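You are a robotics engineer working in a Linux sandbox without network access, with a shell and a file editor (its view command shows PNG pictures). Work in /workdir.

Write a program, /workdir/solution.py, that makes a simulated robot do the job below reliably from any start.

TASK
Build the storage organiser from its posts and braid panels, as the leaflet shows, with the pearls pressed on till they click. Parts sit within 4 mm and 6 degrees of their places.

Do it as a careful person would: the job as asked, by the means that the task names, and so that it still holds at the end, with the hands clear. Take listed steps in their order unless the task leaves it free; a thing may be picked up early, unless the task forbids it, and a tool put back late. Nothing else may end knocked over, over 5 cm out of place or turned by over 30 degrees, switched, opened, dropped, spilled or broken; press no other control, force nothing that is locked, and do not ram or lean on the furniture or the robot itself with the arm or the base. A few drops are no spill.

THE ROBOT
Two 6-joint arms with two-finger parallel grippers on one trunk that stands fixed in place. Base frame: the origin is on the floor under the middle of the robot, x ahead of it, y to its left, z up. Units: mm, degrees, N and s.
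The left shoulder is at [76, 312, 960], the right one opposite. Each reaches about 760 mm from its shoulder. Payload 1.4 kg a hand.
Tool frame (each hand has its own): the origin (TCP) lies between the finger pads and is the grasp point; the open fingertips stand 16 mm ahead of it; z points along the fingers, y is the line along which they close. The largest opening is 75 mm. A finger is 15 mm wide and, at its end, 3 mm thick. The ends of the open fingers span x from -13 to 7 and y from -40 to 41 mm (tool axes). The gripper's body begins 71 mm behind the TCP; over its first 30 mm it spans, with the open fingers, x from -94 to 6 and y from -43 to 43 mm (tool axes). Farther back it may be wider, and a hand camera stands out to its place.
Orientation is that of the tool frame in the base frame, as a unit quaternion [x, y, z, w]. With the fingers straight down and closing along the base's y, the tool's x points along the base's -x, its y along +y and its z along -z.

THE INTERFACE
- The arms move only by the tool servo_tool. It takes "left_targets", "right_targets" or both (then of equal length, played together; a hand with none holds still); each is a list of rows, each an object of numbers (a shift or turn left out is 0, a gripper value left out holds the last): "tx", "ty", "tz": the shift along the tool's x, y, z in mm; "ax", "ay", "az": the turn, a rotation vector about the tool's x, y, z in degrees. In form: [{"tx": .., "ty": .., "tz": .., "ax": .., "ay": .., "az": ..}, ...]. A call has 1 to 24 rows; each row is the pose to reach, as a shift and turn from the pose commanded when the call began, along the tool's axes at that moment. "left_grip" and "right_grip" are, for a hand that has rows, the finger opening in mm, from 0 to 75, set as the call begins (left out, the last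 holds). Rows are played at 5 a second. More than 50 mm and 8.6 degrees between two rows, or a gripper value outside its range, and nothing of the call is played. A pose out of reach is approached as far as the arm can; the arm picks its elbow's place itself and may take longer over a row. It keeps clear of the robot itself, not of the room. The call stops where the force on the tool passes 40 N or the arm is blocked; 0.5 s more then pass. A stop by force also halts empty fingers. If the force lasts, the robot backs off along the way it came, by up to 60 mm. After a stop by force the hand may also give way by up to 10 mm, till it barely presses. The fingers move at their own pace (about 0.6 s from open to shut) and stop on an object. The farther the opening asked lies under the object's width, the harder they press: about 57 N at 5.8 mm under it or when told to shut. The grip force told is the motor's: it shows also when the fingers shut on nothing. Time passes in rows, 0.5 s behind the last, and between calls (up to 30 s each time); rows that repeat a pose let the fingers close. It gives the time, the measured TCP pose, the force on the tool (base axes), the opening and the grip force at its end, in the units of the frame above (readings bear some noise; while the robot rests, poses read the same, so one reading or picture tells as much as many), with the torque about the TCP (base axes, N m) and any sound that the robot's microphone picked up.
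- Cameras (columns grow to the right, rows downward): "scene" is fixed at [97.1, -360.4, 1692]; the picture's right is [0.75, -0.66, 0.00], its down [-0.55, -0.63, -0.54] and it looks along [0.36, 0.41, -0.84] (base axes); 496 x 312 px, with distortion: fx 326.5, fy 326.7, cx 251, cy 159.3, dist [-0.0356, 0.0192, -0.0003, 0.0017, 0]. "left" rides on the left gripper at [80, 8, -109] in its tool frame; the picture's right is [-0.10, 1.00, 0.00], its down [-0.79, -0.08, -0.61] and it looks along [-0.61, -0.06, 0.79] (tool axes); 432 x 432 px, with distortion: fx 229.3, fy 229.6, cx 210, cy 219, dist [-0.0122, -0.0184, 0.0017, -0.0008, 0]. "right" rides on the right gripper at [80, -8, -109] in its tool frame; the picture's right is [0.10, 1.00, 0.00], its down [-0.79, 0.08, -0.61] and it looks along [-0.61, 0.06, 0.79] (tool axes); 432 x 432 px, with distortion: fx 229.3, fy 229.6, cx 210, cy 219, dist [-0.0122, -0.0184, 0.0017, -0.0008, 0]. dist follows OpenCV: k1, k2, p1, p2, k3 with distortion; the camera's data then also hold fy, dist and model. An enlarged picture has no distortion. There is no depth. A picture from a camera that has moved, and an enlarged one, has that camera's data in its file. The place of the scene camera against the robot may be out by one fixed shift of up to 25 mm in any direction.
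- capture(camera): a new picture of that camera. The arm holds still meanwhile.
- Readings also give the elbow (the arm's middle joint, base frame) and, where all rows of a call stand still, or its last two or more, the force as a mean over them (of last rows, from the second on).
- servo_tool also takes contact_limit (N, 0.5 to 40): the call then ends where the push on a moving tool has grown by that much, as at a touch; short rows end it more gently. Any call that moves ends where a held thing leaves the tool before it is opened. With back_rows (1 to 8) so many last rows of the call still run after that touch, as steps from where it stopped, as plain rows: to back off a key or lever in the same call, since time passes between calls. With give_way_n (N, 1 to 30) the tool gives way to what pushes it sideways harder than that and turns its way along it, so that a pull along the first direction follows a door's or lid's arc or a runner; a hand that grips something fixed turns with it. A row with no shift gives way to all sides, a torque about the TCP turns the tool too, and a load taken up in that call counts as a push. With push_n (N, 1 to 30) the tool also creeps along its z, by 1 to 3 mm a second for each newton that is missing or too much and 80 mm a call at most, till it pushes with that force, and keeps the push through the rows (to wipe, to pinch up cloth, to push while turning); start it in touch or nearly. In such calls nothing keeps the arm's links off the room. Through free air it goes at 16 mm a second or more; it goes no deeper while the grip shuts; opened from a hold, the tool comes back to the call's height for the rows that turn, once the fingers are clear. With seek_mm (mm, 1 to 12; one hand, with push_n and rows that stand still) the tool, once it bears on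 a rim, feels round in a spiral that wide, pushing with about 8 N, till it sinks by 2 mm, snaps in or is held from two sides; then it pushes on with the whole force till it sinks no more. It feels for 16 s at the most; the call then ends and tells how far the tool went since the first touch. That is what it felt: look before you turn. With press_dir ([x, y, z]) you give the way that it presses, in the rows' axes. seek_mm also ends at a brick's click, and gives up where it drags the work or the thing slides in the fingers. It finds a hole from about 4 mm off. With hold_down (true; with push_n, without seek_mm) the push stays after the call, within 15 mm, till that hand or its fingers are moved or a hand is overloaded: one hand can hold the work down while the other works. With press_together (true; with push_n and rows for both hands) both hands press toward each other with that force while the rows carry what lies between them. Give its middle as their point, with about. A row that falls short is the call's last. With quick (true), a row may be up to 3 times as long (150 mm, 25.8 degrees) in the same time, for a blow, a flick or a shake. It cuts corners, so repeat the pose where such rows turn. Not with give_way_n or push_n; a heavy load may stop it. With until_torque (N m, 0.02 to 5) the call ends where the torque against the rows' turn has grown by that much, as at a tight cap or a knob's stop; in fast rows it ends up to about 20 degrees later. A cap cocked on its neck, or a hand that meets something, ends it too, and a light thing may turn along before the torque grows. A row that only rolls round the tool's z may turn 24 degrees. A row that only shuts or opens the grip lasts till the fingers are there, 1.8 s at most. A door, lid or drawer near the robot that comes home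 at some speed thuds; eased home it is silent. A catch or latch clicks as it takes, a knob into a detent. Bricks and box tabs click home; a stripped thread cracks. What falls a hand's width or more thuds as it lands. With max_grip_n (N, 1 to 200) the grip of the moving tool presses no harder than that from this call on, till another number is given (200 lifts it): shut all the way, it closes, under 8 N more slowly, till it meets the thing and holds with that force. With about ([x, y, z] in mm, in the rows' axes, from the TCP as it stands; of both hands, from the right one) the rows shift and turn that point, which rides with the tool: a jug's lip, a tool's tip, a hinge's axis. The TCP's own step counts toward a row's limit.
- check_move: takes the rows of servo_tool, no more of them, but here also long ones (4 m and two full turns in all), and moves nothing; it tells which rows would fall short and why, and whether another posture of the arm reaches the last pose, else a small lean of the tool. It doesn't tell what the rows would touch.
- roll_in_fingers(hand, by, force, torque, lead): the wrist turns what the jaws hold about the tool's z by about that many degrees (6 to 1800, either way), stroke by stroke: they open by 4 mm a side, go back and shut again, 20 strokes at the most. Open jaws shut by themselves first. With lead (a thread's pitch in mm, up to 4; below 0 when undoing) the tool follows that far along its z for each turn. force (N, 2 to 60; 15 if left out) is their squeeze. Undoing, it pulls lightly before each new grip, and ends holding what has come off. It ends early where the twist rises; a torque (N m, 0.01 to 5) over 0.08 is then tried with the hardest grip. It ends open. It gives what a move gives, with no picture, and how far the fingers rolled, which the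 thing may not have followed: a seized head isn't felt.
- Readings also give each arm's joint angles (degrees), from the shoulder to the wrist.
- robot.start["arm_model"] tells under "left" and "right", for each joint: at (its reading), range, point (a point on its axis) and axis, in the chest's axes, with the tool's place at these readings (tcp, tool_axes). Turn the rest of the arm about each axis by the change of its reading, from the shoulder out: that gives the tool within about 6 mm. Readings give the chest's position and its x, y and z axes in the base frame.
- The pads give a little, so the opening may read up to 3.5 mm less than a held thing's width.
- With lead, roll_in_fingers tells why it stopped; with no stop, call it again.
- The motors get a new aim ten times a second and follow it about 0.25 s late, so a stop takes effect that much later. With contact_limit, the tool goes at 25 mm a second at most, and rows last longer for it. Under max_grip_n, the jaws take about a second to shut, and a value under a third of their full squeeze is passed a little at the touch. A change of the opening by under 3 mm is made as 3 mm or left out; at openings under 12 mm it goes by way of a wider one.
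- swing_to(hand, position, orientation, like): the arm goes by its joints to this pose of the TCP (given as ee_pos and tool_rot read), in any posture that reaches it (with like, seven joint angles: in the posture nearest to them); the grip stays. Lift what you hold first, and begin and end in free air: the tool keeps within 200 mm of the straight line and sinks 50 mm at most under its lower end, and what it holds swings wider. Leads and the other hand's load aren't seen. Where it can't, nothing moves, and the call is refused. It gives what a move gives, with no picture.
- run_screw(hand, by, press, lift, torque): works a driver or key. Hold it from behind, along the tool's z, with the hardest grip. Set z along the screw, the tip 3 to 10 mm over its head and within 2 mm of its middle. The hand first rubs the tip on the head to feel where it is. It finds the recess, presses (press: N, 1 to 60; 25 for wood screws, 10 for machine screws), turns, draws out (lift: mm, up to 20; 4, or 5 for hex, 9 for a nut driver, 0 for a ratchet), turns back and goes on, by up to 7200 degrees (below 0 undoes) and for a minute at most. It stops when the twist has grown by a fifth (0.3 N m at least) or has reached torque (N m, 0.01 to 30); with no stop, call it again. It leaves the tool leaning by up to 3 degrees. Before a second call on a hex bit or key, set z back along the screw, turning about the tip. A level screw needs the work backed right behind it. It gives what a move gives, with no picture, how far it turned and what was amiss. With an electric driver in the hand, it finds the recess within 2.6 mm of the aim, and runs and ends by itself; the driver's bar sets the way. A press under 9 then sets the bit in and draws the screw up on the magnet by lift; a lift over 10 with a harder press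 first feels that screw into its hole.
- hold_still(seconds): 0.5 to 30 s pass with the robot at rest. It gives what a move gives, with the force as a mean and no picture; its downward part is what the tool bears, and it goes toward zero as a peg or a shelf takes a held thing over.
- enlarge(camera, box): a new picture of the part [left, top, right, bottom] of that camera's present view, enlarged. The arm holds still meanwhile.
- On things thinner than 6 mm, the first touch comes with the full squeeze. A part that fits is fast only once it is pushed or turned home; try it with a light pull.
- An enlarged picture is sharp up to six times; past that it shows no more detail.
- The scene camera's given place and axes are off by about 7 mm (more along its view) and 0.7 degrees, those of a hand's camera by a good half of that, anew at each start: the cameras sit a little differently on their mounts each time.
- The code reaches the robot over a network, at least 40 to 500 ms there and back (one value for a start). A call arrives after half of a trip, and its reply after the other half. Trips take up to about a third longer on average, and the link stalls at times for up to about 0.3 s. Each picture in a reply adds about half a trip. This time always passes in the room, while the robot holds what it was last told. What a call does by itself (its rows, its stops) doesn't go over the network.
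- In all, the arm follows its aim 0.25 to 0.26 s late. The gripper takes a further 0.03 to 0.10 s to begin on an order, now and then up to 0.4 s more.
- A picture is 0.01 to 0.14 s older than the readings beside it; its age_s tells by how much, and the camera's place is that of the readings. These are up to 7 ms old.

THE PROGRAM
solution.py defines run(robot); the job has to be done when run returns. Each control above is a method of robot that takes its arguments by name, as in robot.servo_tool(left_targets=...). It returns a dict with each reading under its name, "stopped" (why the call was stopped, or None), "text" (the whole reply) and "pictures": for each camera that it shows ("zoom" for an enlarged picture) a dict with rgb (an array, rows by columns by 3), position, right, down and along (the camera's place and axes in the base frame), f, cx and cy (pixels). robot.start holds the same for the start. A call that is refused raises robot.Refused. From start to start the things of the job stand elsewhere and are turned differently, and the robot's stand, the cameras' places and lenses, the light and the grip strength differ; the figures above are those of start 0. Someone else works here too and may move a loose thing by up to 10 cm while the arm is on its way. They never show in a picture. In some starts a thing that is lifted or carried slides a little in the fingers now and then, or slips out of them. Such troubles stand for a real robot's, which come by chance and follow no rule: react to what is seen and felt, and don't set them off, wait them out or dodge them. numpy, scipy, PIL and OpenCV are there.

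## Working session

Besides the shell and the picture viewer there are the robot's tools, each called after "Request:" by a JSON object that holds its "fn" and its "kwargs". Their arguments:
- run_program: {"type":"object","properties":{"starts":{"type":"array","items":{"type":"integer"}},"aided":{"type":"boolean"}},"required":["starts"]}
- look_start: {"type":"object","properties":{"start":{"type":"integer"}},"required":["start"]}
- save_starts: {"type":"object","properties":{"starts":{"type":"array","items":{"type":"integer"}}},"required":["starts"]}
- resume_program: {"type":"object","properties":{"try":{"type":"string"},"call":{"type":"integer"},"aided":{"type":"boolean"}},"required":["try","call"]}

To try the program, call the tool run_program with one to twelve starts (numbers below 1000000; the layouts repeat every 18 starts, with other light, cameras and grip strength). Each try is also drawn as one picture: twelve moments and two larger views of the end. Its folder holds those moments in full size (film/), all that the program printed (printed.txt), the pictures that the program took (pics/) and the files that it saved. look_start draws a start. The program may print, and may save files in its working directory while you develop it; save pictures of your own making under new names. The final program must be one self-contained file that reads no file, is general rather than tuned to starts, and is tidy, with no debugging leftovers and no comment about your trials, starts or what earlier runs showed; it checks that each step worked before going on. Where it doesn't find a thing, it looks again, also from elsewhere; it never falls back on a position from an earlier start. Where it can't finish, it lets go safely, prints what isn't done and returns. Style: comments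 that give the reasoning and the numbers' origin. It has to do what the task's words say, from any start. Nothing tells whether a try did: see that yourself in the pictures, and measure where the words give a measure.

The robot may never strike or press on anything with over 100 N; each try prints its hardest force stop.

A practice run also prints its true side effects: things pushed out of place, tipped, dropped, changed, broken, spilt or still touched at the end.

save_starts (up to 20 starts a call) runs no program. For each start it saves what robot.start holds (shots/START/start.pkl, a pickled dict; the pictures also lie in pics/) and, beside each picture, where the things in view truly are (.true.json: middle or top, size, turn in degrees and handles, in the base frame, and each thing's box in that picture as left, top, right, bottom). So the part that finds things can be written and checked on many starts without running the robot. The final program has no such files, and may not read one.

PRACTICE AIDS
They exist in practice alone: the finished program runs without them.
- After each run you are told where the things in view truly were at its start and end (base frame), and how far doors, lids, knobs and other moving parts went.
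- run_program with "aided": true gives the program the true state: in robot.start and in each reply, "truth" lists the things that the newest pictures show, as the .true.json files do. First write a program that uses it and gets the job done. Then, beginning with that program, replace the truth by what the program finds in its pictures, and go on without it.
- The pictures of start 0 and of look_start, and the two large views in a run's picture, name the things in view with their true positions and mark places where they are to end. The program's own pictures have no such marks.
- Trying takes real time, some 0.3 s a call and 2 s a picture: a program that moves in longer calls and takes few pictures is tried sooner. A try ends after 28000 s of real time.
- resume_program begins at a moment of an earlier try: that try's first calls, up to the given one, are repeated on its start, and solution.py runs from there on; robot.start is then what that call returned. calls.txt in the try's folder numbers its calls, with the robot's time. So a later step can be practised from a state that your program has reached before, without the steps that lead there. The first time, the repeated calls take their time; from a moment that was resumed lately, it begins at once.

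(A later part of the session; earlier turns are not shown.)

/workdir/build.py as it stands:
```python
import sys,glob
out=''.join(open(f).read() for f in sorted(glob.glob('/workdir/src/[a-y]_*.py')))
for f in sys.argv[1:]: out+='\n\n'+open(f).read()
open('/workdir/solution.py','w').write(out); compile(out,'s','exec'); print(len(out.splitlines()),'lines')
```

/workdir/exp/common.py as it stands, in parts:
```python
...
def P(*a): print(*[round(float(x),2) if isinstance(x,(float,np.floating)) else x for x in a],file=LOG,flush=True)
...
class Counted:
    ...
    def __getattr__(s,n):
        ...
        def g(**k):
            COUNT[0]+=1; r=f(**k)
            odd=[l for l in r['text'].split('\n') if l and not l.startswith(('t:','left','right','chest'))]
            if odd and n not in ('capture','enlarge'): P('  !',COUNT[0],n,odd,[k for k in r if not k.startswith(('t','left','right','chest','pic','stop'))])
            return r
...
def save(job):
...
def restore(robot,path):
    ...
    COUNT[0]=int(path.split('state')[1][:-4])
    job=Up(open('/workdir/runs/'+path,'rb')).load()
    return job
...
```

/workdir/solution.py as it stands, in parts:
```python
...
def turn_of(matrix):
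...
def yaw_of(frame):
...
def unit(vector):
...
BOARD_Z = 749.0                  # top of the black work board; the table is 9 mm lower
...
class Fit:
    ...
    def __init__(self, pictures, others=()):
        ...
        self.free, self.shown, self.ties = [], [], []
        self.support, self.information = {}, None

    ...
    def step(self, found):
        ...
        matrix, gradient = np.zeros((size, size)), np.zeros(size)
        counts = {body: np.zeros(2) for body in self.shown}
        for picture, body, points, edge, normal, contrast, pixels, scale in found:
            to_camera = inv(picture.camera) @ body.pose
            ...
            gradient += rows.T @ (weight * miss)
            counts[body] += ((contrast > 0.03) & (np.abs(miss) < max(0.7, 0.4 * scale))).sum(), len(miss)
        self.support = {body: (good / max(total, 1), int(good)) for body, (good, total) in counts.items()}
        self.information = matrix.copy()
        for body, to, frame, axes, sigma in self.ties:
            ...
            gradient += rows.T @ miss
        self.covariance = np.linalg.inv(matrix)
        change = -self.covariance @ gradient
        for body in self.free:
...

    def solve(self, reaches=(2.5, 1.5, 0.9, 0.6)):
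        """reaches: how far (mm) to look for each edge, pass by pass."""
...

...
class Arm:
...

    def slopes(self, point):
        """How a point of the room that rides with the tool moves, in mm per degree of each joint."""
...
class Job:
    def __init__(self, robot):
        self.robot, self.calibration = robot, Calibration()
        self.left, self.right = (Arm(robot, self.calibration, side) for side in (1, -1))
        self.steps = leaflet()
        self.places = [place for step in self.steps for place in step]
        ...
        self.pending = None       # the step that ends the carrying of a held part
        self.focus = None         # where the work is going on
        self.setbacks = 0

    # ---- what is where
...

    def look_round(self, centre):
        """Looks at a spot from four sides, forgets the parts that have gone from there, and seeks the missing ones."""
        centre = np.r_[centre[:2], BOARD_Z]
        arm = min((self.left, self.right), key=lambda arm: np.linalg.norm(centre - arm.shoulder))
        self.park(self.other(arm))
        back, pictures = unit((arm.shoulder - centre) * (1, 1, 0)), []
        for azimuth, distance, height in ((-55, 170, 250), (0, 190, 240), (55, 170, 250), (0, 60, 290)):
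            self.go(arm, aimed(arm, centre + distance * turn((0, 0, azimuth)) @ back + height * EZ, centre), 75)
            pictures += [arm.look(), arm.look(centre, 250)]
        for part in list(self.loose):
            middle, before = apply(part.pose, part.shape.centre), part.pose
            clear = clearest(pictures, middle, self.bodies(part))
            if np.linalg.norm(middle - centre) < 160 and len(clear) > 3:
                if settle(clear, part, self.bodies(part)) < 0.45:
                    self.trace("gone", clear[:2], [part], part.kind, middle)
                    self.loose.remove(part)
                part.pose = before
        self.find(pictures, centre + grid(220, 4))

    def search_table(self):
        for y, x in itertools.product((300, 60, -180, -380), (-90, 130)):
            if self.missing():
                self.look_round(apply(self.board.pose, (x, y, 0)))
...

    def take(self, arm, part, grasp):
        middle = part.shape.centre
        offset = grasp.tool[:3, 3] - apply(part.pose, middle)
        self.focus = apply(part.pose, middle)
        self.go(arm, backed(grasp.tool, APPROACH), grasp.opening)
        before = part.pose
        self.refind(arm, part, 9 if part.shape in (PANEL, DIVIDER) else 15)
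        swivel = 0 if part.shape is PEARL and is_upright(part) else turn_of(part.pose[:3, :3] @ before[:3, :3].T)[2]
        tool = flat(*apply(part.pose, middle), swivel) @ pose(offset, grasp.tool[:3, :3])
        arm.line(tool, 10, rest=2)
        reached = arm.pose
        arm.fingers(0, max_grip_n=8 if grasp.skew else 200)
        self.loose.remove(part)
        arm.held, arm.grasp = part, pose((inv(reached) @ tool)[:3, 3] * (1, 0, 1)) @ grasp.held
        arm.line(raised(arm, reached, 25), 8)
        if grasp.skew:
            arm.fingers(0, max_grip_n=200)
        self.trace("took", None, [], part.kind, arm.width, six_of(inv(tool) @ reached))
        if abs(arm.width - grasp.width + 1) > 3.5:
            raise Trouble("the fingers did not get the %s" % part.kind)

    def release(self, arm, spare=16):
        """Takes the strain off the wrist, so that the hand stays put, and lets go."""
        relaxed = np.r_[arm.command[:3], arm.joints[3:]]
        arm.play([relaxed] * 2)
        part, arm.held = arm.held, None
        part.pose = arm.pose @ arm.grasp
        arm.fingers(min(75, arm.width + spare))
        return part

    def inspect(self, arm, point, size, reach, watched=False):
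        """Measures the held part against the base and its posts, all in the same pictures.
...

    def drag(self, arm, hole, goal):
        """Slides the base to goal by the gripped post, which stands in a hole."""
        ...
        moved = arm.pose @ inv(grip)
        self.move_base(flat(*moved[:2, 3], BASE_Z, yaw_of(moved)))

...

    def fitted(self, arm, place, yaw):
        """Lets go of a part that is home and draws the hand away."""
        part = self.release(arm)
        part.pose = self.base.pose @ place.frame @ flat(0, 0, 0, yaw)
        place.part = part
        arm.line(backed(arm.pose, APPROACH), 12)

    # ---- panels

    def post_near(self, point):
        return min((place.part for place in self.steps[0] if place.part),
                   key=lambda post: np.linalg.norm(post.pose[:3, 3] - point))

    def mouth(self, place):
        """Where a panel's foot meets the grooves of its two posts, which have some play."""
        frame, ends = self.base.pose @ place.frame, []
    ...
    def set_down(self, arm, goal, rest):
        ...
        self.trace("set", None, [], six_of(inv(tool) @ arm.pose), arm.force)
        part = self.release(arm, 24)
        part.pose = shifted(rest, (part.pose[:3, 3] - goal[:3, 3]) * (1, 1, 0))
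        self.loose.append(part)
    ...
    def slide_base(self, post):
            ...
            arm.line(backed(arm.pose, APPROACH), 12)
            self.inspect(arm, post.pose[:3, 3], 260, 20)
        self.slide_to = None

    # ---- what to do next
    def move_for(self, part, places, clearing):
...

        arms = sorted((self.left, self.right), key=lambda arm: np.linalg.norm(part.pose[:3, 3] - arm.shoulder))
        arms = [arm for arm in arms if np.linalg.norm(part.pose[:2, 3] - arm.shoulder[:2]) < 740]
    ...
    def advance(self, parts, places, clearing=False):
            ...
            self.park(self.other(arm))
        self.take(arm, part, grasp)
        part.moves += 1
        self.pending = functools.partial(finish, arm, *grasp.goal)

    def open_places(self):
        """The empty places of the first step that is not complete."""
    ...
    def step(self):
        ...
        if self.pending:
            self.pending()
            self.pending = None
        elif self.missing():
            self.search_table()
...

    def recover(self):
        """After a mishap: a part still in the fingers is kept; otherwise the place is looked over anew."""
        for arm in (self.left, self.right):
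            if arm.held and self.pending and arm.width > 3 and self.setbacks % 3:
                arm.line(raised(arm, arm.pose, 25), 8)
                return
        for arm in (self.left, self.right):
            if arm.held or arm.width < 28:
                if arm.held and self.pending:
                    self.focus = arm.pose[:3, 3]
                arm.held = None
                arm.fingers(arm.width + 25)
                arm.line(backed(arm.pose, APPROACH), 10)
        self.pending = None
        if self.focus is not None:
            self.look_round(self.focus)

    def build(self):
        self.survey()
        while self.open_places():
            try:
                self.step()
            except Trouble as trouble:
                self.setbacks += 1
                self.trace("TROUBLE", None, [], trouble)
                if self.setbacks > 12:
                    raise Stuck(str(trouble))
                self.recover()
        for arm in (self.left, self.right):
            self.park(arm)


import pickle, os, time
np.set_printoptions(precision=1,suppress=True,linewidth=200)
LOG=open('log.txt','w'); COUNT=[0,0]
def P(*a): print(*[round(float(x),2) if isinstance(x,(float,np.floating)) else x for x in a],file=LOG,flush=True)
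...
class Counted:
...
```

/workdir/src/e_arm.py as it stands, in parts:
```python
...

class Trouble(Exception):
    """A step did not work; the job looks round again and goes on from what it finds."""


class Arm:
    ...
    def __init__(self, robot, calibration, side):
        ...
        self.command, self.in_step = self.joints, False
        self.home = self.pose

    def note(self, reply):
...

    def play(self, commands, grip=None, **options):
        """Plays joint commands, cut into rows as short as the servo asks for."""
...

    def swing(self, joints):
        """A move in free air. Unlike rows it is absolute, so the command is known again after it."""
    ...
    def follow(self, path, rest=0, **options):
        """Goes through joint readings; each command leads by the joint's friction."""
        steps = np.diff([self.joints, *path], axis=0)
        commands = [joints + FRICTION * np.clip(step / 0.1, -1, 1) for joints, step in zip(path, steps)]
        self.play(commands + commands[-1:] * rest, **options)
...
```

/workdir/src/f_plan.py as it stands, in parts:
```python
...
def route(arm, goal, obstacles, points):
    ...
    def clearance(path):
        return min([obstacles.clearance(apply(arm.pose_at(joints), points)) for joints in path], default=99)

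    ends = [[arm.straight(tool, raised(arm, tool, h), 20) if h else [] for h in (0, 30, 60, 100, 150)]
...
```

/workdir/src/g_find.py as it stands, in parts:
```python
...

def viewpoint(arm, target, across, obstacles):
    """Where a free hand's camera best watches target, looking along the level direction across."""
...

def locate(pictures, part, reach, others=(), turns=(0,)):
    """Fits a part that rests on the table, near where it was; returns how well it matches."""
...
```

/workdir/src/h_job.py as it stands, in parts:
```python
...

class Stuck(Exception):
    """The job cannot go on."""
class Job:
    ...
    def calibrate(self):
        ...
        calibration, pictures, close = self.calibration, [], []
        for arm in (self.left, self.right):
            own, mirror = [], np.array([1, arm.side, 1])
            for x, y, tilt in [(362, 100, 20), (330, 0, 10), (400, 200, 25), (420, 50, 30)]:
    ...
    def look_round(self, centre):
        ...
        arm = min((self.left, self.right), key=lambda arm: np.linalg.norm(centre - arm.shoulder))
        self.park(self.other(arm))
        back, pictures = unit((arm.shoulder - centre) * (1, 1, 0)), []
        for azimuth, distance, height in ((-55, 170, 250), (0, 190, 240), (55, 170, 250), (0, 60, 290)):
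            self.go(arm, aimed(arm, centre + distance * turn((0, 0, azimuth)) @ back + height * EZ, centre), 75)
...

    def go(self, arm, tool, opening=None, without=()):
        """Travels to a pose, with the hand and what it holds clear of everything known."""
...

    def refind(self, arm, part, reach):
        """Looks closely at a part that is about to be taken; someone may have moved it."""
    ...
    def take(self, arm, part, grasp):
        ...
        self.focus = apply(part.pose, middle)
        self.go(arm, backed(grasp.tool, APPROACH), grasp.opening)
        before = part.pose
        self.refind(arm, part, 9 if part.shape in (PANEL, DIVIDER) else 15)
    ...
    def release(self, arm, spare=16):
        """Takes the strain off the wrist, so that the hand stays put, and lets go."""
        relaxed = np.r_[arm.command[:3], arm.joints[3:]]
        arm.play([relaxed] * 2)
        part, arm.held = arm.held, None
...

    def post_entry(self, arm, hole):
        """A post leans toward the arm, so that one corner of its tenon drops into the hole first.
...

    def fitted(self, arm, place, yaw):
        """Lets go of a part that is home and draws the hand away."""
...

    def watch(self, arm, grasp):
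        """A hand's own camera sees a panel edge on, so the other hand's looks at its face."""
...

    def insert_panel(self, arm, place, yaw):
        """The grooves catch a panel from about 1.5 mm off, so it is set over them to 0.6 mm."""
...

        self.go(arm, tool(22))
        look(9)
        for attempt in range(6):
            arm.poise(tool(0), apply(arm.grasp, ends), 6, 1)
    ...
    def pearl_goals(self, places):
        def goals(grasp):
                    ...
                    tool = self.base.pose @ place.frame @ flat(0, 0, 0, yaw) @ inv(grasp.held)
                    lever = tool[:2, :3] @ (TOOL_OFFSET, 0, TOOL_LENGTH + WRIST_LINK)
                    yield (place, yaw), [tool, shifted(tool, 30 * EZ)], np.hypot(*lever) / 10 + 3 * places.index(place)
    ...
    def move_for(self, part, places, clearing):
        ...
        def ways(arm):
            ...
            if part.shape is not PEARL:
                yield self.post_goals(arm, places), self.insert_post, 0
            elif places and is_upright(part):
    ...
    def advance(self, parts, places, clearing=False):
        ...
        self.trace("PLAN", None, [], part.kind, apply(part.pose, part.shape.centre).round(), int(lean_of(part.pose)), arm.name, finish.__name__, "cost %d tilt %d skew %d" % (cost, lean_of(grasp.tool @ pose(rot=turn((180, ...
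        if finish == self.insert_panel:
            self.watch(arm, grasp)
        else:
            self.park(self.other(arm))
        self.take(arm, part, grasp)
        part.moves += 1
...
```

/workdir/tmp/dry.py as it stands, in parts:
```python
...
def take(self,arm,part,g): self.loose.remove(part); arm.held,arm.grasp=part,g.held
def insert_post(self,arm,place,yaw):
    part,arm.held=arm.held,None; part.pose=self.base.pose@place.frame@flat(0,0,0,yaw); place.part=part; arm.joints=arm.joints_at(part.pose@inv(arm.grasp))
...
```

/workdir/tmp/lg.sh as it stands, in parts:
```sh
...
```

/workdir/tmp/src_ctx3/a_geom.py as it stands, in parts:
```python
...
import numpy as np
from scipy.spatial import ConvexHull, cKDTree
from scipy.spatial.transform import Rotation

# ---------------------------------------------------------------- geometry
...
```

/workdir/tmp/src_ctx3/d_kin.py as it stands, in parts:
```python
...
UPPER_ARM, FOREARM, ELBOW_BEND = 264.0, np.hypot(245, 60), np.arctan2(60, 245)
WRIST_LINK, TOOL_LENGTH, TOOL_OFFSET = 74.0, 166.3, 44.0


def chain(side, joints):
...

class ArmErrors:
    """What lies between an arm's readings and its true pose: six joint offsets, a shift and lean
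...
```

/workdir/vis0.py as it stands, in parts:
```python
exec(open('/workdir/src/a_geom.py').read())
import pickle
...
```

```bash
cd /workdir; cp -r src tmp/src_ctx4; python3 - <<'E'
import re
def sub(path,old,new,count=1):
    s=open(path).read(); assert old in s,(path,old[:60]); open(path,'w').write(s.replace(old,new,count))
def between(path,a,b,new):
    s=open(path).read(); i=s.index(a); j=s.index(b,i); open(path,'w').write(s[:i]+new+s[j:])
sub('src/a_geom.py','from scipy.spatial import ConvexHull, cKDTree\n','from scipy.spatial import ConvexHull, cKDTree\nfrom scipy.spatial.distance import cdist\n')
sub('src/d_kin.py','WRIST_LINK, TOOL_LENGTH, TOOL_OFFSET = 74.0, 166.3, 44.0\n','''WRIST_LINK, TOOL_LENGTH, TOOL_OFFSET = 74.0, 166.3, 44.0
WRIST = np.array([-TOOL_OFFSET, 0, -TOOL_LENGTH - WRIST_LINK])     # its first joint, in the tool's frame
''')
sub('src/d_kin.py','''class ArmErrors:''','''def arms_gap(joints, other_joints, side):
    """About how far apart the two arms are; the robot stops them at some 35 mm of this measure."""
    def balls(side, joints):
        tool, _, points = chain(side, joints)
        links = np.vstack([np.linspace(a, b, 6) for a, b in zip(points[1:4], points[2:5])])
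        hand = apply(tool, hand_points(75)[::3])
        return np.r_[links, hand], np.r_[np.full(len(links), 45), np.zeros(len(hand))]
    (centres, radii), (other_centres, other_radii) = balls(side, joints), balls(-side, other_joints)
    return (cdist(centres, other_centres) - radii[:, None] - other_radii).min()


class ArmErrors:''')
sub('src/e_arm.py','''        self.home = self.pose
''','''        self.home = pose((250, 400 * side, 1000), tool_axes(0, 0))     # before its shoulder, out of the way
''')
between('src/e_arm.py','    def play(','    def swing(','''    def row(self, start, end):
        return six_of(inv(chain(self.side, start)[0]) @ chain(self.side, end)[0])

    def cut(self, start, end):
        """A move of the joints in steps as short as the servo asks for."""
        for count in itertools.count(1):
            leg = np.linspace(start, end, count + 1)
            if all(np.linalg.norm(row[:3]) < 44 and np.linalg.norm(row[3:]) < 7.5 for row in map(self.row, leg, leg[1:])):
                return list(leg[1:])

    def play(self, commands, grip=None, **options):
        """Plays joint commands as rows of the servo."""
        path = [joints for start, end in zip([self.command, *commands], commands) for joints in self.cut(start, end)]
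        if grip is not None:
            options[self.name + "_grip"] = float(grip)
        while path:
            # Far from a call's start, a small turn would show as a large step between two rows.
            rows = list(itertools.takewhile(lambda row: np.linalg.norm(row[3:]) < 80,
                                            (self.row(self.command, joints) for joints in path[:24])))
            targets = [dict(zip(("tx", "ty", "tz", "ax", "ay", "az"), row.tolist())) for row in rows]
            self.note(self.robot.servo_tool(**{self.name + "_targets": targets}, **options))
            self.command, path = path[len(rows) - 1], path[len(rows):]
            if self.reply["stopped"] or "out of reach" in self.reply["text"]:
                self.command, self.in_step = self.joints, False
                raise Trouble("the %s arm did not get there: %s" % (self.name, self.reply["stopped"] or "out of reach"))

''')
sub('src/e_arm.py','''        steps = np.diff([self.joints, *path], axis=0)
''','''        if min(map(joint_room, path)) < min(-4, joint_room(self.joints) - 1):
            raise Trouble("the way is out of the %s arm's reach" % self.name)
        steps = np.diff([self.joints, *path], axis=0)
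''')
sub('src/f_plan.py','''        return min([obstacles.clearance(apply(arm.pose_at(joints), points)) for joints in path], default=99)
''','''        return min([obstacles.clearance(apply(arm.pose_at(joints), points)) - 500 * (joint_room(joints) < -4)
                    for joints in path], default=99)
''')
between('src/g_find.py','def viewpoint(','def locate(','''def viewpoint(arm, target, across, obstacles, other_joints):
    """Where a free hand's camera best watches target, looking along the level direction across."""
    mount, points, options = camera_mount(arm.side), hand_points(arm.width), []
    for azimuth, elevation, distance, aside in itertools.product(
            range(-150, 151, 15), (20, 30, 40, 50), (200, 250, 300, 360), (-25, 0, 25)):
        sight = turn((0, 0, azimuth)) @ turn((0, elevation, 0)) @ EX
        rot = tool_axes(azimuth + aside, 70 - elevation)
        tool = pose(target - distance * sight - rot @ mount[:3, 3], rot)
        cost = distance / 300 + elevation / 60 + abs(aside) / 200 + 0.7 / (abs(sight @ across) + 0.05)
        # It stays on its own side, and in front of its shoulder.
        if (tool[1, 3] - target[1]) * arm.side > 0 and backed(tool, TOOL_LENGTH)[0, 3] > 170:
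            options.append((cost, tool))
    for cost, tool in sorted(options, key=lambda option: option[0]):
        if (arm.room(tool) > 6 and obstacles.clearance(apply(tool, points)) > 35
                and all(arms_gap(arm.joints_at(tool), joints, arm.side) > 60 for joints in other_joints)):
            return tool
    raise Trouble("there is no place to watch from")


''')
J='src/h_job.py'
sub(J,'''        for arm in (self.left, self.right):
            own, mirror''','''        for arm in (self.right, self.left):
            arm.swing(arm.joints_at(arm.home))
        for arm in (self.left, self.right):
            own, mirror''')
sub(J,'''        self.park(self.other(arm))
        back, pictures''','''        back, pictures''')
between(J,'    def go(','    def refind(','''    def go(self, arm, tool, opening=None, make_way=True):
        """Travels to a pose, with the hand and what it holds clear of everything known."""
        points, other = hand_points(max(arm.width, opening or 0)), self.other(arm)
        if arm.held:
            points = np.r_[points, apply(arm.grasp, arm.held.shape.skin())]
        if make_way and any(arms_gap(joints, other.joints, arm.side) < 110
                            for joints in np.linspace(arm.joints, arm.joints_at(tool), 6)[1:]):
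            self.park(other)
        up, across, down = route(arm, tool, self.obstacles(arm), points)
        if up:
            arm.follow(up)
        if not arm.in_step:
            arm.swing(arm.joints)
        arm.follow(across, rest=1 if down else 3, grip=opening)
        if down:
            arm.follow(down, rest=2)

    def park(self, arm):
        if np.linalg.norm(arm.pose[:3, 3] - arm.home[:3, 3]) > 30:
            self.go(arm, arm.home, make_way=False)

''')
sub(J,'''            self.park(self.other(arm))
            self.go(arm, backed(grasp.tool, APPROACH), grasp.opening)
            self.inspect''','''            self.go(arm, backed(grasp.tool, APPROACH), grasp.opening)
            self.inspect''')
sub(J,'''        if finish == self.insert_panel:
            self.watch(arm, grasp)
        else:
            self.park(self.other(arm))
''','')
between(J,'    def watch(','    def insert_panel(','''    def watch(self, arm, place):
        """A hand's own camera sees a panel edge on, so the other hand's looks at its face."""
        frame, other = self.base.pose @ place.frame, self.other(arm)
        way = [arm.joints_at(shifted(arm.pose, -depth * EZ)) for depth in (0, 45, 90)]
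        self.go(other, viewpoint(other, apply(frame, POST_HEIGHT * EZ), frame[:3, 0], Obstacles(self.bodies()), way),
                75, make_way=False)

''')
sub(J,'''        self.go(arm, tool(22))
        look(9)''','''        self.go(arm, tool(22))
        self.watch(arm, place)
        look(9)''')
between(J,'    def post_entry(','    def fitted(','''    def post_goals(self, places):
        def goals(grasp):
            # Pressing down shoves the foot away from under the wrist, so that side's corner goes first.
            wrist = apply(inv(grasp.held), WRIST)[:2]
            for place, yaw, signs in itertools.product(places, range(0, 360, 90), CORNERS):
                if (wrist * signs).max() < 25:
                    hole = self.base.pose @ place.frame @ flat(0, 0, 0, yaw)
                    poses = [leaned(hole, signs, POST_AIM, 0, POST_LEAN), hole, shifted(hole, 35 * EZ)]
                    yield (place, yaw, signs), [p @ inv(grasp.held) for p in poses], 2 * places.index(place)
        return goals

    def insert_post(self, arm, place, yaw, signs):
        """Neither tenon nor hole is chamfered, and the play is 1 mm, so the post goes in corner first."""
        corner = np.r_[TENON * np.array(signs), -TENON_LENGTH]

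        def hole():
            return self.base.pose @ place.frame @ flat(0, 0, 0, yaw)

        def tool(inside, depth, lean):
            return leaned(hole(), signs, inside, depth, lean) @ inv(arm.grasp)

        def tip():
            return apply(arm.grasp, [corner])

        def where():
            return (TENON - apply(inv(hole()) @ arm.pose, tip()[0]) * (*signs, 1)) - TENON * EZ

        def depth():
            return where()[2]

        def lower(to):
            arm.play([arm.command + arm.dip(hole()[:3, 3], to - depth())] * 3)

        self.go(arm, tool(POST_AIM, -16, POST_LEAN))
        for attempt in range(4):
            for gap, size, reach in ((7, 220, 7), (4, 70, 2))[attempt % 2:]:
                arm.poise(tool(POST_AIM, 0, POST_LEAN), tip(), gap, 2.5)
                self.inspect(arm, apply(hole(), 8 * EZ), size, reach)
            if np.abs(arm.misses(tool(POST_AIM, 0, POST_LEAN), tip())[0, :2]).max() > 1:
                arm.poise(tool(POST_AIM, 0, POST_LEAN), tip(), 3, 1)
            log = [where()]
            # The corner dips in without bearing on the rim, where friction would hold it.
            lower(1.9)
            log += [where(), arm.force[2]]
            if depth() < 1.2:
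                lower(1.9)
                log += [where()]
            # The soft wrist draws it into the hole's corner, and keeps it there while the post is set upright.
            push = arm.bias(hole()[:3, 3], 1.5 * hole()[:3, :2] @ signs) * WRIST_ONLY
            arm.play([np.where(WRIST_ONLY, arm.joints + share * push, arm.command) for share in (0.5, 1, 1)])
            log += ["side", where()]
            lower(4.5)
            log += ["down", where(), arm.force[2]]
            if depth() > 3 and where()[:2].min() > -3:
                arm.play([arm.joints_at(tool(0, 4.5 + 2.5 * t, POST_LEAN * (1 - t))) + 0.7 * push
                          for t in (0.15, 0.3, 0.45, 0.6, 0.8, 1, 1)])
                log += ["up", where()]
            if depth() > 3.2:
                press = arm.bias(hole()[:3, 3], -4 * EZ) * WRIST_ONLY
                arm.play([arm.joints_at(tool(0, d, 0)) + press for d in (9, 12, 15, 15.5, 15.5)])
                log += ["home", where(), arm.force[2]]
            self.trace("post", None, [], apply(inv(arm.grasp), WRIST)[:2] * signs, *log)
            if depth() > 10:
                return self.fitted(arm, place, yaw)
            arm.line(shifted(arm.pose, (12 + depth()) * EZ), 6)
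        raise Trouble("the post does not go into its hole")

''')
sub(J,'self.post_goals(arm, places)','self.post_goals(places)')
sub(J,'''class Stuck(Exception):''','''POST_LEAN, POST_AIM = 13.0, 1.8      # so leaned, a tenon's corner that is aimed this far inside dips 2.3 mm into the hole


def leaned(hole, signs, inside, depth, lean):
    """A post that leans over one corner of its tenon, which lies so far inside the hole and so deep."""
    signs = np.r_[signs, 0]
    return (hole @ pose(signs * (TENON - inside) - depth * EZ, turn(lean * np.cross(EZ, signs)))
            @ pose(TENON_LENGTH * EZ - signs * TENON))


class Stuck(Exception):''')
sub('src/e_arm.py','''

class Trouble''','''WRIST_ONLY = np.array([0, 0, 0, 1, 1, 1])


class Trouble''')
sub(J,'''        relaxed = np.r_[arm.command[:3], arm.joints[3:]]
        arm.play([relaxed] * 2)''','''        arm.play([np.where(WRIST_ONLY, arm.joints, arm.command)] * 2)''')
sub(J,"lever = tool[:2, :3] @ (TOOL_OFFSET, 0, TOOL_LENGTH + WRIST_LINK)","lever = tool[:2, :3] @ WRIST")
sub('exp/common.py',"""odd=[l for l in r['text'].split('\\n') if l and not l.startswith(('t:','left','right','chest'))]""","""odd=[l[:200] for l in r['text'].split('\\n') if l and not l.startswith(('t:','left_','right_','chest','stops so far','left joints allow','right joints allow'))]""")
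sub('exp/common.py',""",[k for k in r if not k.startswith(('t','left','right','chest','pic','stop'))])""",")")
sub('tmp/dry.py','def insert_post(self,arm,place,yaw):','def insert_post(self,arm,place,yaw,*a):')
sub('tmp/dry.py','without=()','make_way=True')
E
timeout 280 python3 tmp/dry.py 4 15 2>&1 | grep -E 'post|slide|time|STUCK|Error|reach|^[0-9]' | cut -c1-150
```

```text
4 [502. 100.] []
   dark post [368. 504. 788.] 0 left insert_post cost 2 tilt 14 skew 0 [-50.   0.] 0s
   light post [388. 198. 791.] 0 left insert_post cost 2 tilt 19 skew 0 [ 50. 100.] 0s
   slide [367.  70.]
   light post [484. 487. 792.] 0 left insert_post cost 0 tilt 19 skew 0 [  50. -100.] 2s
   light post [373. 459. 791.] 0 left insert_post cost 0 tilt 20 skew 0 [ -50. -100.] 2s
   dark post [701. 460. 749.] 89 left set_down cost 65 tilt 45 skew 0 [303. 522.] 2s
   dark post [324. 506. 762.] 89 left insert_post cost 21 tilt 14 skew 0 [50.  0.] 2s
   light post [673. 388. 751.] 90 left set_down cost 71 tilt 45 skew 12 [298. 506.] 1s
   light post [324. 491. 762.] 90 left insert_post cost 29 tilt 29 skew 0 [-50. 100.] 1s
  time 35
15 [552.  -3.] []
   dark post [497. 260. 787.] 0 left insert_post cost 2 tilt 19 skew 0 [-50.   0.] 0s
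   slide [417.  -3.]
   light post [696. 246. 781.] 0 left insert_post cost 18 tilt 40 skew 0 [  50. -100.] 0s
   light post [694. 308. 781.] 0 left insert_post cost 7 tilt 40 skew 0 [ 50. 100.] 0s
   light post [500. 372. 792.] 0 left insert_post cost 0 tilt 19 skew 0 [ -50. -100.] 0s
   dark post [398. 148. 786.] 0 left insert_post cost 6 tilt 15 skew 0 [50.  0.] 0s
   light post [380. 196. 791.] 0 left insert_post cost 0 tilt 19 skew 0 [-50. 100.] 0s
  time 21
```

```bash
cd /workdir; W=230 tmp/lg.sh 022 4 772 880 | grep -v '!'
```

```text
 772 PLAN light post [322. 490. 758.] 90 left insert_post cost 30 tilt 35 skew 0 [-50. 100.]
 776 refind 0.99 262 [-2.3 1.1 5.1 -0.1 0.2 -0. ]
 779 took light post 21.1 [1.1 1.3 -0.1 -0.1 0.2 0.1]
 785 inspect [[0.0, 0.0], [0.39, 75.0], [0.35, 59.0], [0.07, 14.0], [0.0, 0.0], [0.0, 0.0], [0.86, 169.0]] [2.9 -3.8 6.6 -0.1 -0. -0.4]
 787 inspect [[0.0, 0.0], [0.0, 0.0], [0.0, 0.0], [0.0, 0.0], [0.0, 0.0], [0.0, 0.0], [0.98, 114.0]] [-0. 0. -6. 0.1 0.1 0. ]
 791 post [[0.1 0.3 -0. ]] 6.23 7.24 16.19 [-3.6 0.3 8.1]
 794 PLAN red panel [584. -110. 778.] 2 right insert_panel cost 30 tilt 19 skew 14 [-50. -50.]
 799 refind 0.82 105 [-2.6 -0.5 -0. 0. 2.1 -0.7]
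 803 took red panel 5.5 [0.2 0.2 -0.5 -0.1 -0.1 -0.2]
 808 inspect [[0.0, 0.0], [0.25, 7.0], [0.2, 64.0], [0.12, 28.0], [0.27, 114.0], [0.24, 81.0], [1.0, 6.0], [0.65, 131.0]] [-5.7 -0.9 0.3 0.1 -0.3 -0.1]
 813 inspect [[0.0, 0.0], [0.06, 1.0], [0.2, 64.0], [0.11, 27.0], [0.39, 150.0], [0.23, 70.0], [0.0, 0.0], [0.72, 179.0]] [-2.2 1.8 -0. -0. -0.1 -0.5]
 818 inspect [[0.0, 0.0], [0.04, 1.0], [0.32, 108.0], [0.09, 21.0], [0.47, 160.0], [0.19, 53.0], [0.0, 0.0], [0.63, 129.0]] [-5.4 -2.3 4.2 -0.5 0.4 0.1]
 818 panel [0.2 0.1 0.1 0.1] [-3.2 -3.4] [-6.6 -5.7] [-8.3 -6.6]
 819 panel home [-68.3 -68. ] [0.2 -1.3 2.3]
 822 PLAN red panel [518. -235. 778.] 0 right insert_panel cost 4 tilt 32 skew 0 [-50. 50.]
 828 refind 0.79 94 [6.1 0.7 0.2 -0.2 -0.3 0.5]
 831 took red panel 5.5 [2.5 -0.5 1.1 0.1 0.1 -0.1]
 836 inspect [[0.0, 0.0], [0.14, 11.0], [0.25, 56.0], [0.11, 25.0], [0.55, 105.0], [0.22, 77.0], [0.55, 162.0], [0.83, 202.0]] [-8.3 0.7 -5.2 0.5 -0. 0.6]
 839 inspect [[0.0, 0.0], [0.23, 17.0], [0.26, 59.0], [0.08, 14.0], [0.53, 102.0], [0.21, 69.0], [0.58, 157.0], [0.79, 194.0]] [2.6 -2.1 -1.8 0.1 0.1 0.6]
 846 inspect [[0.0, 0.0], [0.46, 69.0], [0.23, 51.0], [0.17, 33.0], [0.37, 77.0], [0.36, 103.0], [0.62, 154.0], [0.69, 128.0]] [-1.2 0.6 1.1 0.1 -0.2 -0.3]
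 846 panel [0.4 -0.6 0.7 -0.5] [-3. -3.2] [-10.6 -10.7] [-9.5 -15.6]
 847 panel home [-67.4 -67.8] [-0.1 0.1 1.2]
 850 PLAN red panel [454. -110. 778.] 1 right insert_panel cost 4 tilt 32 skew 0 [50. -50.]
 857 refind 0.73 97 [-2. -0.2 0.1 0. 2. 0.2]
 860 took red panel 5.5 [0.1 0. 0.7 0. -0.2 0.2]
 865 inspect [[0.0, 0.0], [0.1, 32.0], [0.36, 127.0], [0.11, 11.0], [0.31, 39.0], [0.34, 67.0], [0.47, 96.0], [0.82, 196.0]] [2.3 0.2 -1.9 0.1 0.1 -0.1]
 868 inspect [[0.0, 0.0], [0.17, 50.0], [0.35, 114.0], [0.05, 2.0], [0.26, 35.0], [0.33, 70.0], [0.45, 93.0], [0.71, 195.0]] [1.6 -1.4 -0.7 0.4 0. -0.1]
 877 inspect [[0.0, 0.0], [0.18, 54.0], [0.37, 119.0], [0.0, 0.0], [0.31, 40.0], [0.35, 71.0], [0.35, 66.0], [0.74, 176.0]] [0.2 -1.7 2.8 -0.3 -0.3 0.1]
 877 panel [-0.2 0.2 -0.5 0.2] [-3.1 -2.7] [-10.4 -10.3] [-12.2 -12.4]
 878 panel home [-71. -71.5] [-5.4 -3.8 0.2]
```

```bash
cd /workdir; cat > ed.py <<'E'
def sub(path,old,new,count=1):
    path='/workdir/'+path; s=open(path).read(); assert old in s,(path,old[:70]); open(path,'w').write(s.replace(old,new,count))
def between(path,a,b,new):
    path='/workdir/'+path; s=open(path).read(); i=s.index(a); j=s.index(b,i+1) if b else len(s); open(path,'w').write(s[:i]+new+s[j:])
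A,B,C,D,E,F,G,J=['src/'+n+'.py' for n in 'a_geom b_parts c_vision d_kin e_arm f_plan g_find h_job'.split()]
E
python3 - <<'X'
from ed import *
between(J,'    def inspect(','    def drag(','''    def landmarks(self):
        return [self.base] + [place.part for place in self.steps[0] if place.part]

    def base_fit(self, pictures, others, frame, sigma):
        """A fit of the base, which lies at frame within sigma, and of its posts, which have some play."""
        fit = Fit(pictures, others).tie(self.base, sigma, frame)
        for place in self.steps[0]:
            if place.part:
                quarters = round(yaw_of(inv(self.base.pose) @ place.part.pose) / 90)
                fit.tie(place.part, [0.4, 0.4, 0.2, 1, 1, 3], place.frame @ flat(0, 0, 0, 90 * quarters), to=self.base)
        return fit

    def find_base(self, pictures):
        """Makes sure where the base is; it is loose, and may have been shoved or moved."""
        before, others = on_board(self.base.pose), self.built()
        for reach, step, turns in ((8, 2, (0, -3, 3)), (112, 4, range(-32, 33, 4))):
            matches = []
            for yaw in turns:
                self.move_base(before @ flat(0, 0, 0, yaw))
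                shift, score = best_shift(pictures[:3], self.landmarks()[:1 if reach > 50 else None], grid(reach, step), step, others)
                matches.append((score, shifted(self.base.pose, shift)))
            self.move_base(max(matches, key=lambda match: match[0])[1])
            fit = self.base_fit(pictures, others, self.base.pose, [9, 9, 0.2, 0.1, 0.1, 5]).tie_hands(1.5, 0.3)
            share, count = fit.solve((4, 2.5, 1.5, 1)).borne_out(self.landmarks())
            self.trace("find base", pictures[:3], self.landmarks(), share, count, six_of(inv(before) @ self.base.pose))
            if share > 0.6 and count > 60:
                return True
        self.move_base(before)
        return False

    def inspect(self, arm, point, size, reach, watched=False, needed=8):
        """Measures the held part against the base and its posts, all in the same pictures.

        The base is then put where this posture sees it. If watched, the other hand looks too.
        A small reach (mm) means that this has just been done, and only refines it.
        """
        pictures = [a.look(point, size) for a in (arm, self.other(arm))[:1 + watched]]
        hands, part, before = [picture.hand for picture in pictures], arm.held, self.base.pose
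        landmarks, others, slack = self.landmarks(), self.built() + hands, min(1, reach / 6)
        if part:
            part.pose = hands[0].pose @ arm.grasp
            others.append(part)
        shift = best_shift(pictures[:1], landmarks, across_sight(pictures[0], point, reach, 1), 1, others)[0]
        self.move_base(shifted(before, shift))
        fit = self.base_fit(pictures, others, on_board(before) if slack == 1 else before,
                            slack * np.array([4, 4, 1.2, 0.25, 0.25, 1]) * max(1, reach / 9))
        if watched:
            fit.tie(hands[1], [3, 3, 2, 0.3, 0.3, 0.3], shown=False)
            shift = best_shift(pictures[1:], landmarks, across_sight(pictures[1], point, 10, 1), 1, others)[0]
            hands[1].pose = shifted(hands[1].pose, -shift)
        if part:
            # The pads leave a part free to slide and turn in their own plane only.
            fit.solve((2, 1.2))
            turns = np.arange(-4, 5) * 0.4 * reach if slack == 1 or watched else [0]
            search(pictures, part, [hands[0].pose @ pose(rot=turn((0, a, 0))) @ arm.grasp for a in sorted(turns, key=abs)],
                   grid(reach, 1, *hands[0].pose[:3, [0, 2]].T), 1, others)
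            fit.tie(part, slack * np.array([2.5, 0.8, 2.5, 0.8, 2, 0.8]), to=hands[0], axes=inv(arm.grasp))
        fit.solve((2, 1.3, 0.8, 0.6))
        share, count = fit.borne_out(landmarks)
        self.trace("inspect", pictures, fit.shown, "%.2f %d" % (share, count), "%.2f %d" % fit.support.get(part, (0, 0)), six_of(inv(before) @ self.base.pose), six_of(inv(arm.grasp) @ inv(hands[0].pose) @ part.pose) if part else "")
        if count < needed or needed and share < 0.5 or part and fit.support[part][0] < 0.5:
            self.move_base(before)
            if reach < 15:
                return self.inspect(arm, point, 300, 16, watched, needed)
            raise Trouble("the base or the held part is not as expected")
        if part:
            arm.grasp = inv(hands[0].pose) @ part.pose
        for place in self.places[len(self.steps[0]):]:
            if place.part:
                place.part.pose = self.base.pose @ place.frame

''')
sub(J,'''        self.move_base(flat(*moved[:2, 3], BASE_Z, yaw_of(moved)))''','''        self.move_base(on_board(moved))''')
sub(J,'''def leaned(''','''def on_board(base):
    return flat(*base[:2, 3], BASE_Z, yaw_of(base))


def leaned(''')
sub(C,'''    def solve(self, reaches''','''    def borne_out(self, bodies):
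        """The share and the number of these bodies' edge samples that the pictures confirm."""
        good, total = sum(self.counts[body] for body in bodies)
        return good / max(total, 1), int(good)

    def solve(self, reaches''')
sub(C,'''        counts = {body: np.zeros(2) for body in self.shown}
''','''        self.counts = {body: np.zeros(2) for body in self.shown}
''')
sub(C,'''            counts[body] +=''','''            self.counts[body] +=''')
sub(C,'''        self.support = {body: (good / max(total, 1), int(good)) for body, (good, total) in counts.items()}
''','''        self.support = {body: self.borne_out([body]) for body in self.shown}
''')
sub(C,'''        self.support, self.information = {}, None''','''        self.counts, self.support, self.information = {}, {}, None''')
sub(C,'''        self.covariance = np.linalg.inv(matrix)
        change = -self.covariance @ gradient''','''        change = -np.linalg.solve(matrix, gradient)''')
between(J,'    def look_round(','    def search_table(','''    def look_round(self, centre):
        """Looks at a spot from four sides, forgets the parts that have gone from there, and seeks the missing ones."""
        centre = np.r_[centre[:2], BOARD_Z]
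        arm = min(self.arms, key=lambda arm: np.linalg.norm(centre - arm.shoulder) + 1000 * bool(arm.held))
        self.park(self.other(arm))
        back, pictures = unit((arm.shoulder - centre) * (1, 1, 0)), []
        for azimuth, distance, height in ((-55, 170, 250), (0, 190, 240), (55, 170, 250), (0, 60, 290)):
            self.go(arm, aimed(arm, centre + distance * turn((0, 0, azimuth)) @ back + height * EZ, centre), 75)
            pictures += [arm.look(), arm.look(centre, 250)]
        if np.linalg.norm(self.base.pose[:3, 3] - centre) < 170:
            self.find_base(pictures[-2::-2])
        for part in list(self.loose):
            middle, before = apply(part.pose, part.shape.centre), part.pose
            clear = clearest(pictures, middle, self.bodies(part))
            if np.linalg.norm(middle - centre) < 160 and len(clear) > 3:
                search(clear[:3], part, [before], grid(9, 1.5), 1.5, self.bodies(part))
                if settle(clear, part, self.bodies(part)) < 0.45:
                    self.trace("gone", clear[:2], [part], part.kind, middle)
                    self.loose.remove(part)
        self.find(pictures, centre + grid(220, 4))

''')
sub(J,'''        self.left, self.right = (Arm(robot, self.calibration, side) for side in (1, -1))
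''','''        self.arms = self.left, self.right = [Arm(robot, self.calibration, side) for side in (1, -1)]
''')
s=open(J).read().replace('in (self.left, self.right)','in self.arms').replace('sorted((self.left, self.right),','sorted(self.arms,').replace('in (self.right, self.left)','in self.arms'); open(J,'w').write(s)
sub(J,'''        self.focus = None         # where the work is going on
        self.setbacks = 0
''','''        self.origin = None        # where that part was taken from
        self.focus = None         # where the work is going on
        self.setbacks = self.tries = 0
''')
between(J,'    def take(','    def release(','''    def take(self, arm, part, grasp):
        middle = part.shape.centre
        offset = grasp.tool[:3, 3] - apply(part.pose, middle)
        self.focus = apply(part.pose, middle)
        self.go(arm, backed(grasp.tool, APPROACH), grasp.opening)
        before = part.pose
        self.refind(arm, part, 9 if part.shape in (PANEL, DIVIDER) else 15)
        swivel = 0 if part.shape is PEARL and is_upright(part) else turn_of(part.pose[:3, :3] @ before[:3, :3].T)[2]
        tool = flat(*apply(part.pose, middle), swivel) @ pose(offset, grasp.tool[:3, :3])
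        arm.line(tool, 10, rest=2)
        reached = arm.pose
        arm.fingers(0, max_grip_n=8 if grasp.skew else 200)
        if abs(arm.width - grasp.width + 1) < 3.5 + grasp.skew / 2:
            self.loose.remove(part)
            self.origin, self.tries = part.pose, 0
            arm.held, arm.grasp = part, pose((inv(reached) @ tool)[:3, 3] * (1, 0, 1)) @ grasp.held
            arm.line(raised(arm, reached, 25), 8)
            if grasp.skew:
                arm.fingers(0, max_grip_n=200)
        self.trace("took", None, [], part.kind, arm.width, six_of(inv(tool) @ reached))
        if abs(arm.width - grasp.width + 1) > 3.5:
            if arm.held:
                arm.line(reached, 8)
                arm.held = None
                self.loose.append(part)
            arm.fingers(grasp.opening)
            arm.line(backed(reached, APPROACH), 10)
            raise Trouble("the fingers did not get the %s" % part.kind)

''')
between(J,'    def fitted(','    # ---- panels','''    def fitted(self, arm, place, yaw):
        """Makes sure that a part is home, lets go of it and draws the hand away."""
        part, frame = arm.held, place.frame @ flat(0, 0, 0, yaw)
        arm.relax()
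        if part.shape is not PEARL:
            self.inspect(arm, apply(self.base.pose @ frame, 30 * EZ), 200, 3, part.shape in (PANEL, DIVIDER), needed=0)
            error = six_of(inv(self.base.pose @ frame) @ part.pose)
            self.trace("seated", None, [], error)
            if np.abs(error[:3]).max() > 3.5 or np.abs(error[3:]).max() > 8:
                raise Trouble("the %s does not sit in its place" % part.kind)
        self.release(arm)
        part.pose, place.part = self.base.pose @ frame, part
        arm.line(backed(arm.pose, APPROACH), 12)

''')
between(J,'    def release(','    def landmarks(','''    def release(self, arm, spare=16):
        part, arm.held, self.pending = arm.held, None, None
        part.pose = arm.pose @ arm.grasp
        arm.fingers(min(75, arm.width + spare))
        return part

''')
sub(J,'''        part = self.release(arm, 24)
''','''        arm.relax()
        part = self.release(arm, 24)
''')
sub(E,'''    def slopes(''','''    def relax(self):
        """Takes the strain off the wrist, so that the hand stays put when it lets go."""
        self.play([np.where(WRIST_ONLY, self.joints, self.command)] * 2)

    def slopes(''')
sub(J,'''            self.pending()
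            self.pending = None
''','''            self.pending()
''')
sub(J,'''        self.take(arm, part, grasp)
        part.moves += 1
        self.pending = functools.partial(finish, arm, *grasp.goal)
''','''        part.moves += 1
        self.pending = functools.partial(finish, arm, *grasp.goal)
        self.take(arm, part, grasp)
''')
between(J,'    def recover(',None,'''    def recover(self):
        """After a mishap the place is looked over anew. A part that is still in the fingers is tried again."""
        reply = self.robot.hold_still(seconds=1)
        for arm in self.arms:
            arm.note(reply)
            if arm.held and arm.width < 2:
                self.trace("LOST", None, [], arm.held.kind, arm.pose[:3, 3])
                arm.held, self.focus = None, arm.pose[:3, 3]
            elif arm.held:
                self.tries += 1
                self.focus = self.base.pose[:3, 3]
                if self.tries > 2 and arm.held.shape not in (PANEL, DIVIDER):
                    self.pending = functools.partial(self.set_down, arm, self.origin, self.origin)
        if not any(arm.held for arm in self.arms):
            self.pending = None
        if self.focus is not None:
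            self.look_round(self.focus)

    def build(self):
        self.survey()
        troubled = False
        while self.open_places():
            try:
                if troubled:
                    self.recover()
                troubled = False
                self.step()
            except (Trouble, self.robot.Refused) as trouble:
                self.setbacks, troubled = self.setbacks + 1, True
                self.trace("TROUBLE", None, [], trouble)
                if self.setbacks > MOST_SETBACKS:
                    raise Stuck(str(trouble))
        for arm in self.arms:
            self.park(arm)
''')
sub(J,'''POST_LEAN, POST_AIM''','''MOST_SETBACKS = 20
POST_LEAN, POST_AIM''')
sub(J,'''            self.go(arm, backed(grasp.tool, APPROACH), grasp.opening)
            self.inspect''','''            self.focus = self.base.pose[:3, 3]
            self.go(arm, backed(grasp.tool, APPROACH), grasp.opening)
            self.inspect''')
sub(J,'''            self.inspect(arm, post.pose[:3, 3], 260, 20)
        self.slide_to = None
''','''            self.slide_to, self.focus = None, self.base.pose[:3, 3]
            self.inspect(arm, post.pose[:3, 3], 260, 20)
        self.slide_to = None
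''')
X
cat > exp/main.py <<'E'
RESUME=None
LIMIT=420; MOST_SETBACKS=2
def run(robot):
    job=restore(Counted(robot),RESUME) if RESUME else Job(Counted(robot))
    if RESUME: job.survey=lambda: None
    step=Job.step
    def logged(self):
        if not self.pending:
            s=self.__dict__.pop('survey',None); save(self)
            if s: self.survey=s
            if COUNT[0]>LIMIT: raise Stuck('limit')
        step(self)
    Job.step=logged
    try: job.build(); print('done',job.setbacks,COUNT[0],round(time.process_time()))
    except (Stuck,Trouble) as e: print('STUCK',e,COUNT[0],job.setbacks,len(job.built())); P('STUCK',e)
    P('END',[pl.kind for pl in job.places if not pl.part])
E
sed -i 's/^LIMIT=420/LIMIT=300/' exp/main.py; python3 build.py exp/common.py exp/main.py; python3 -m pyflakes solution.py 2>/dev/null | head
```

```text
2185 lines
```

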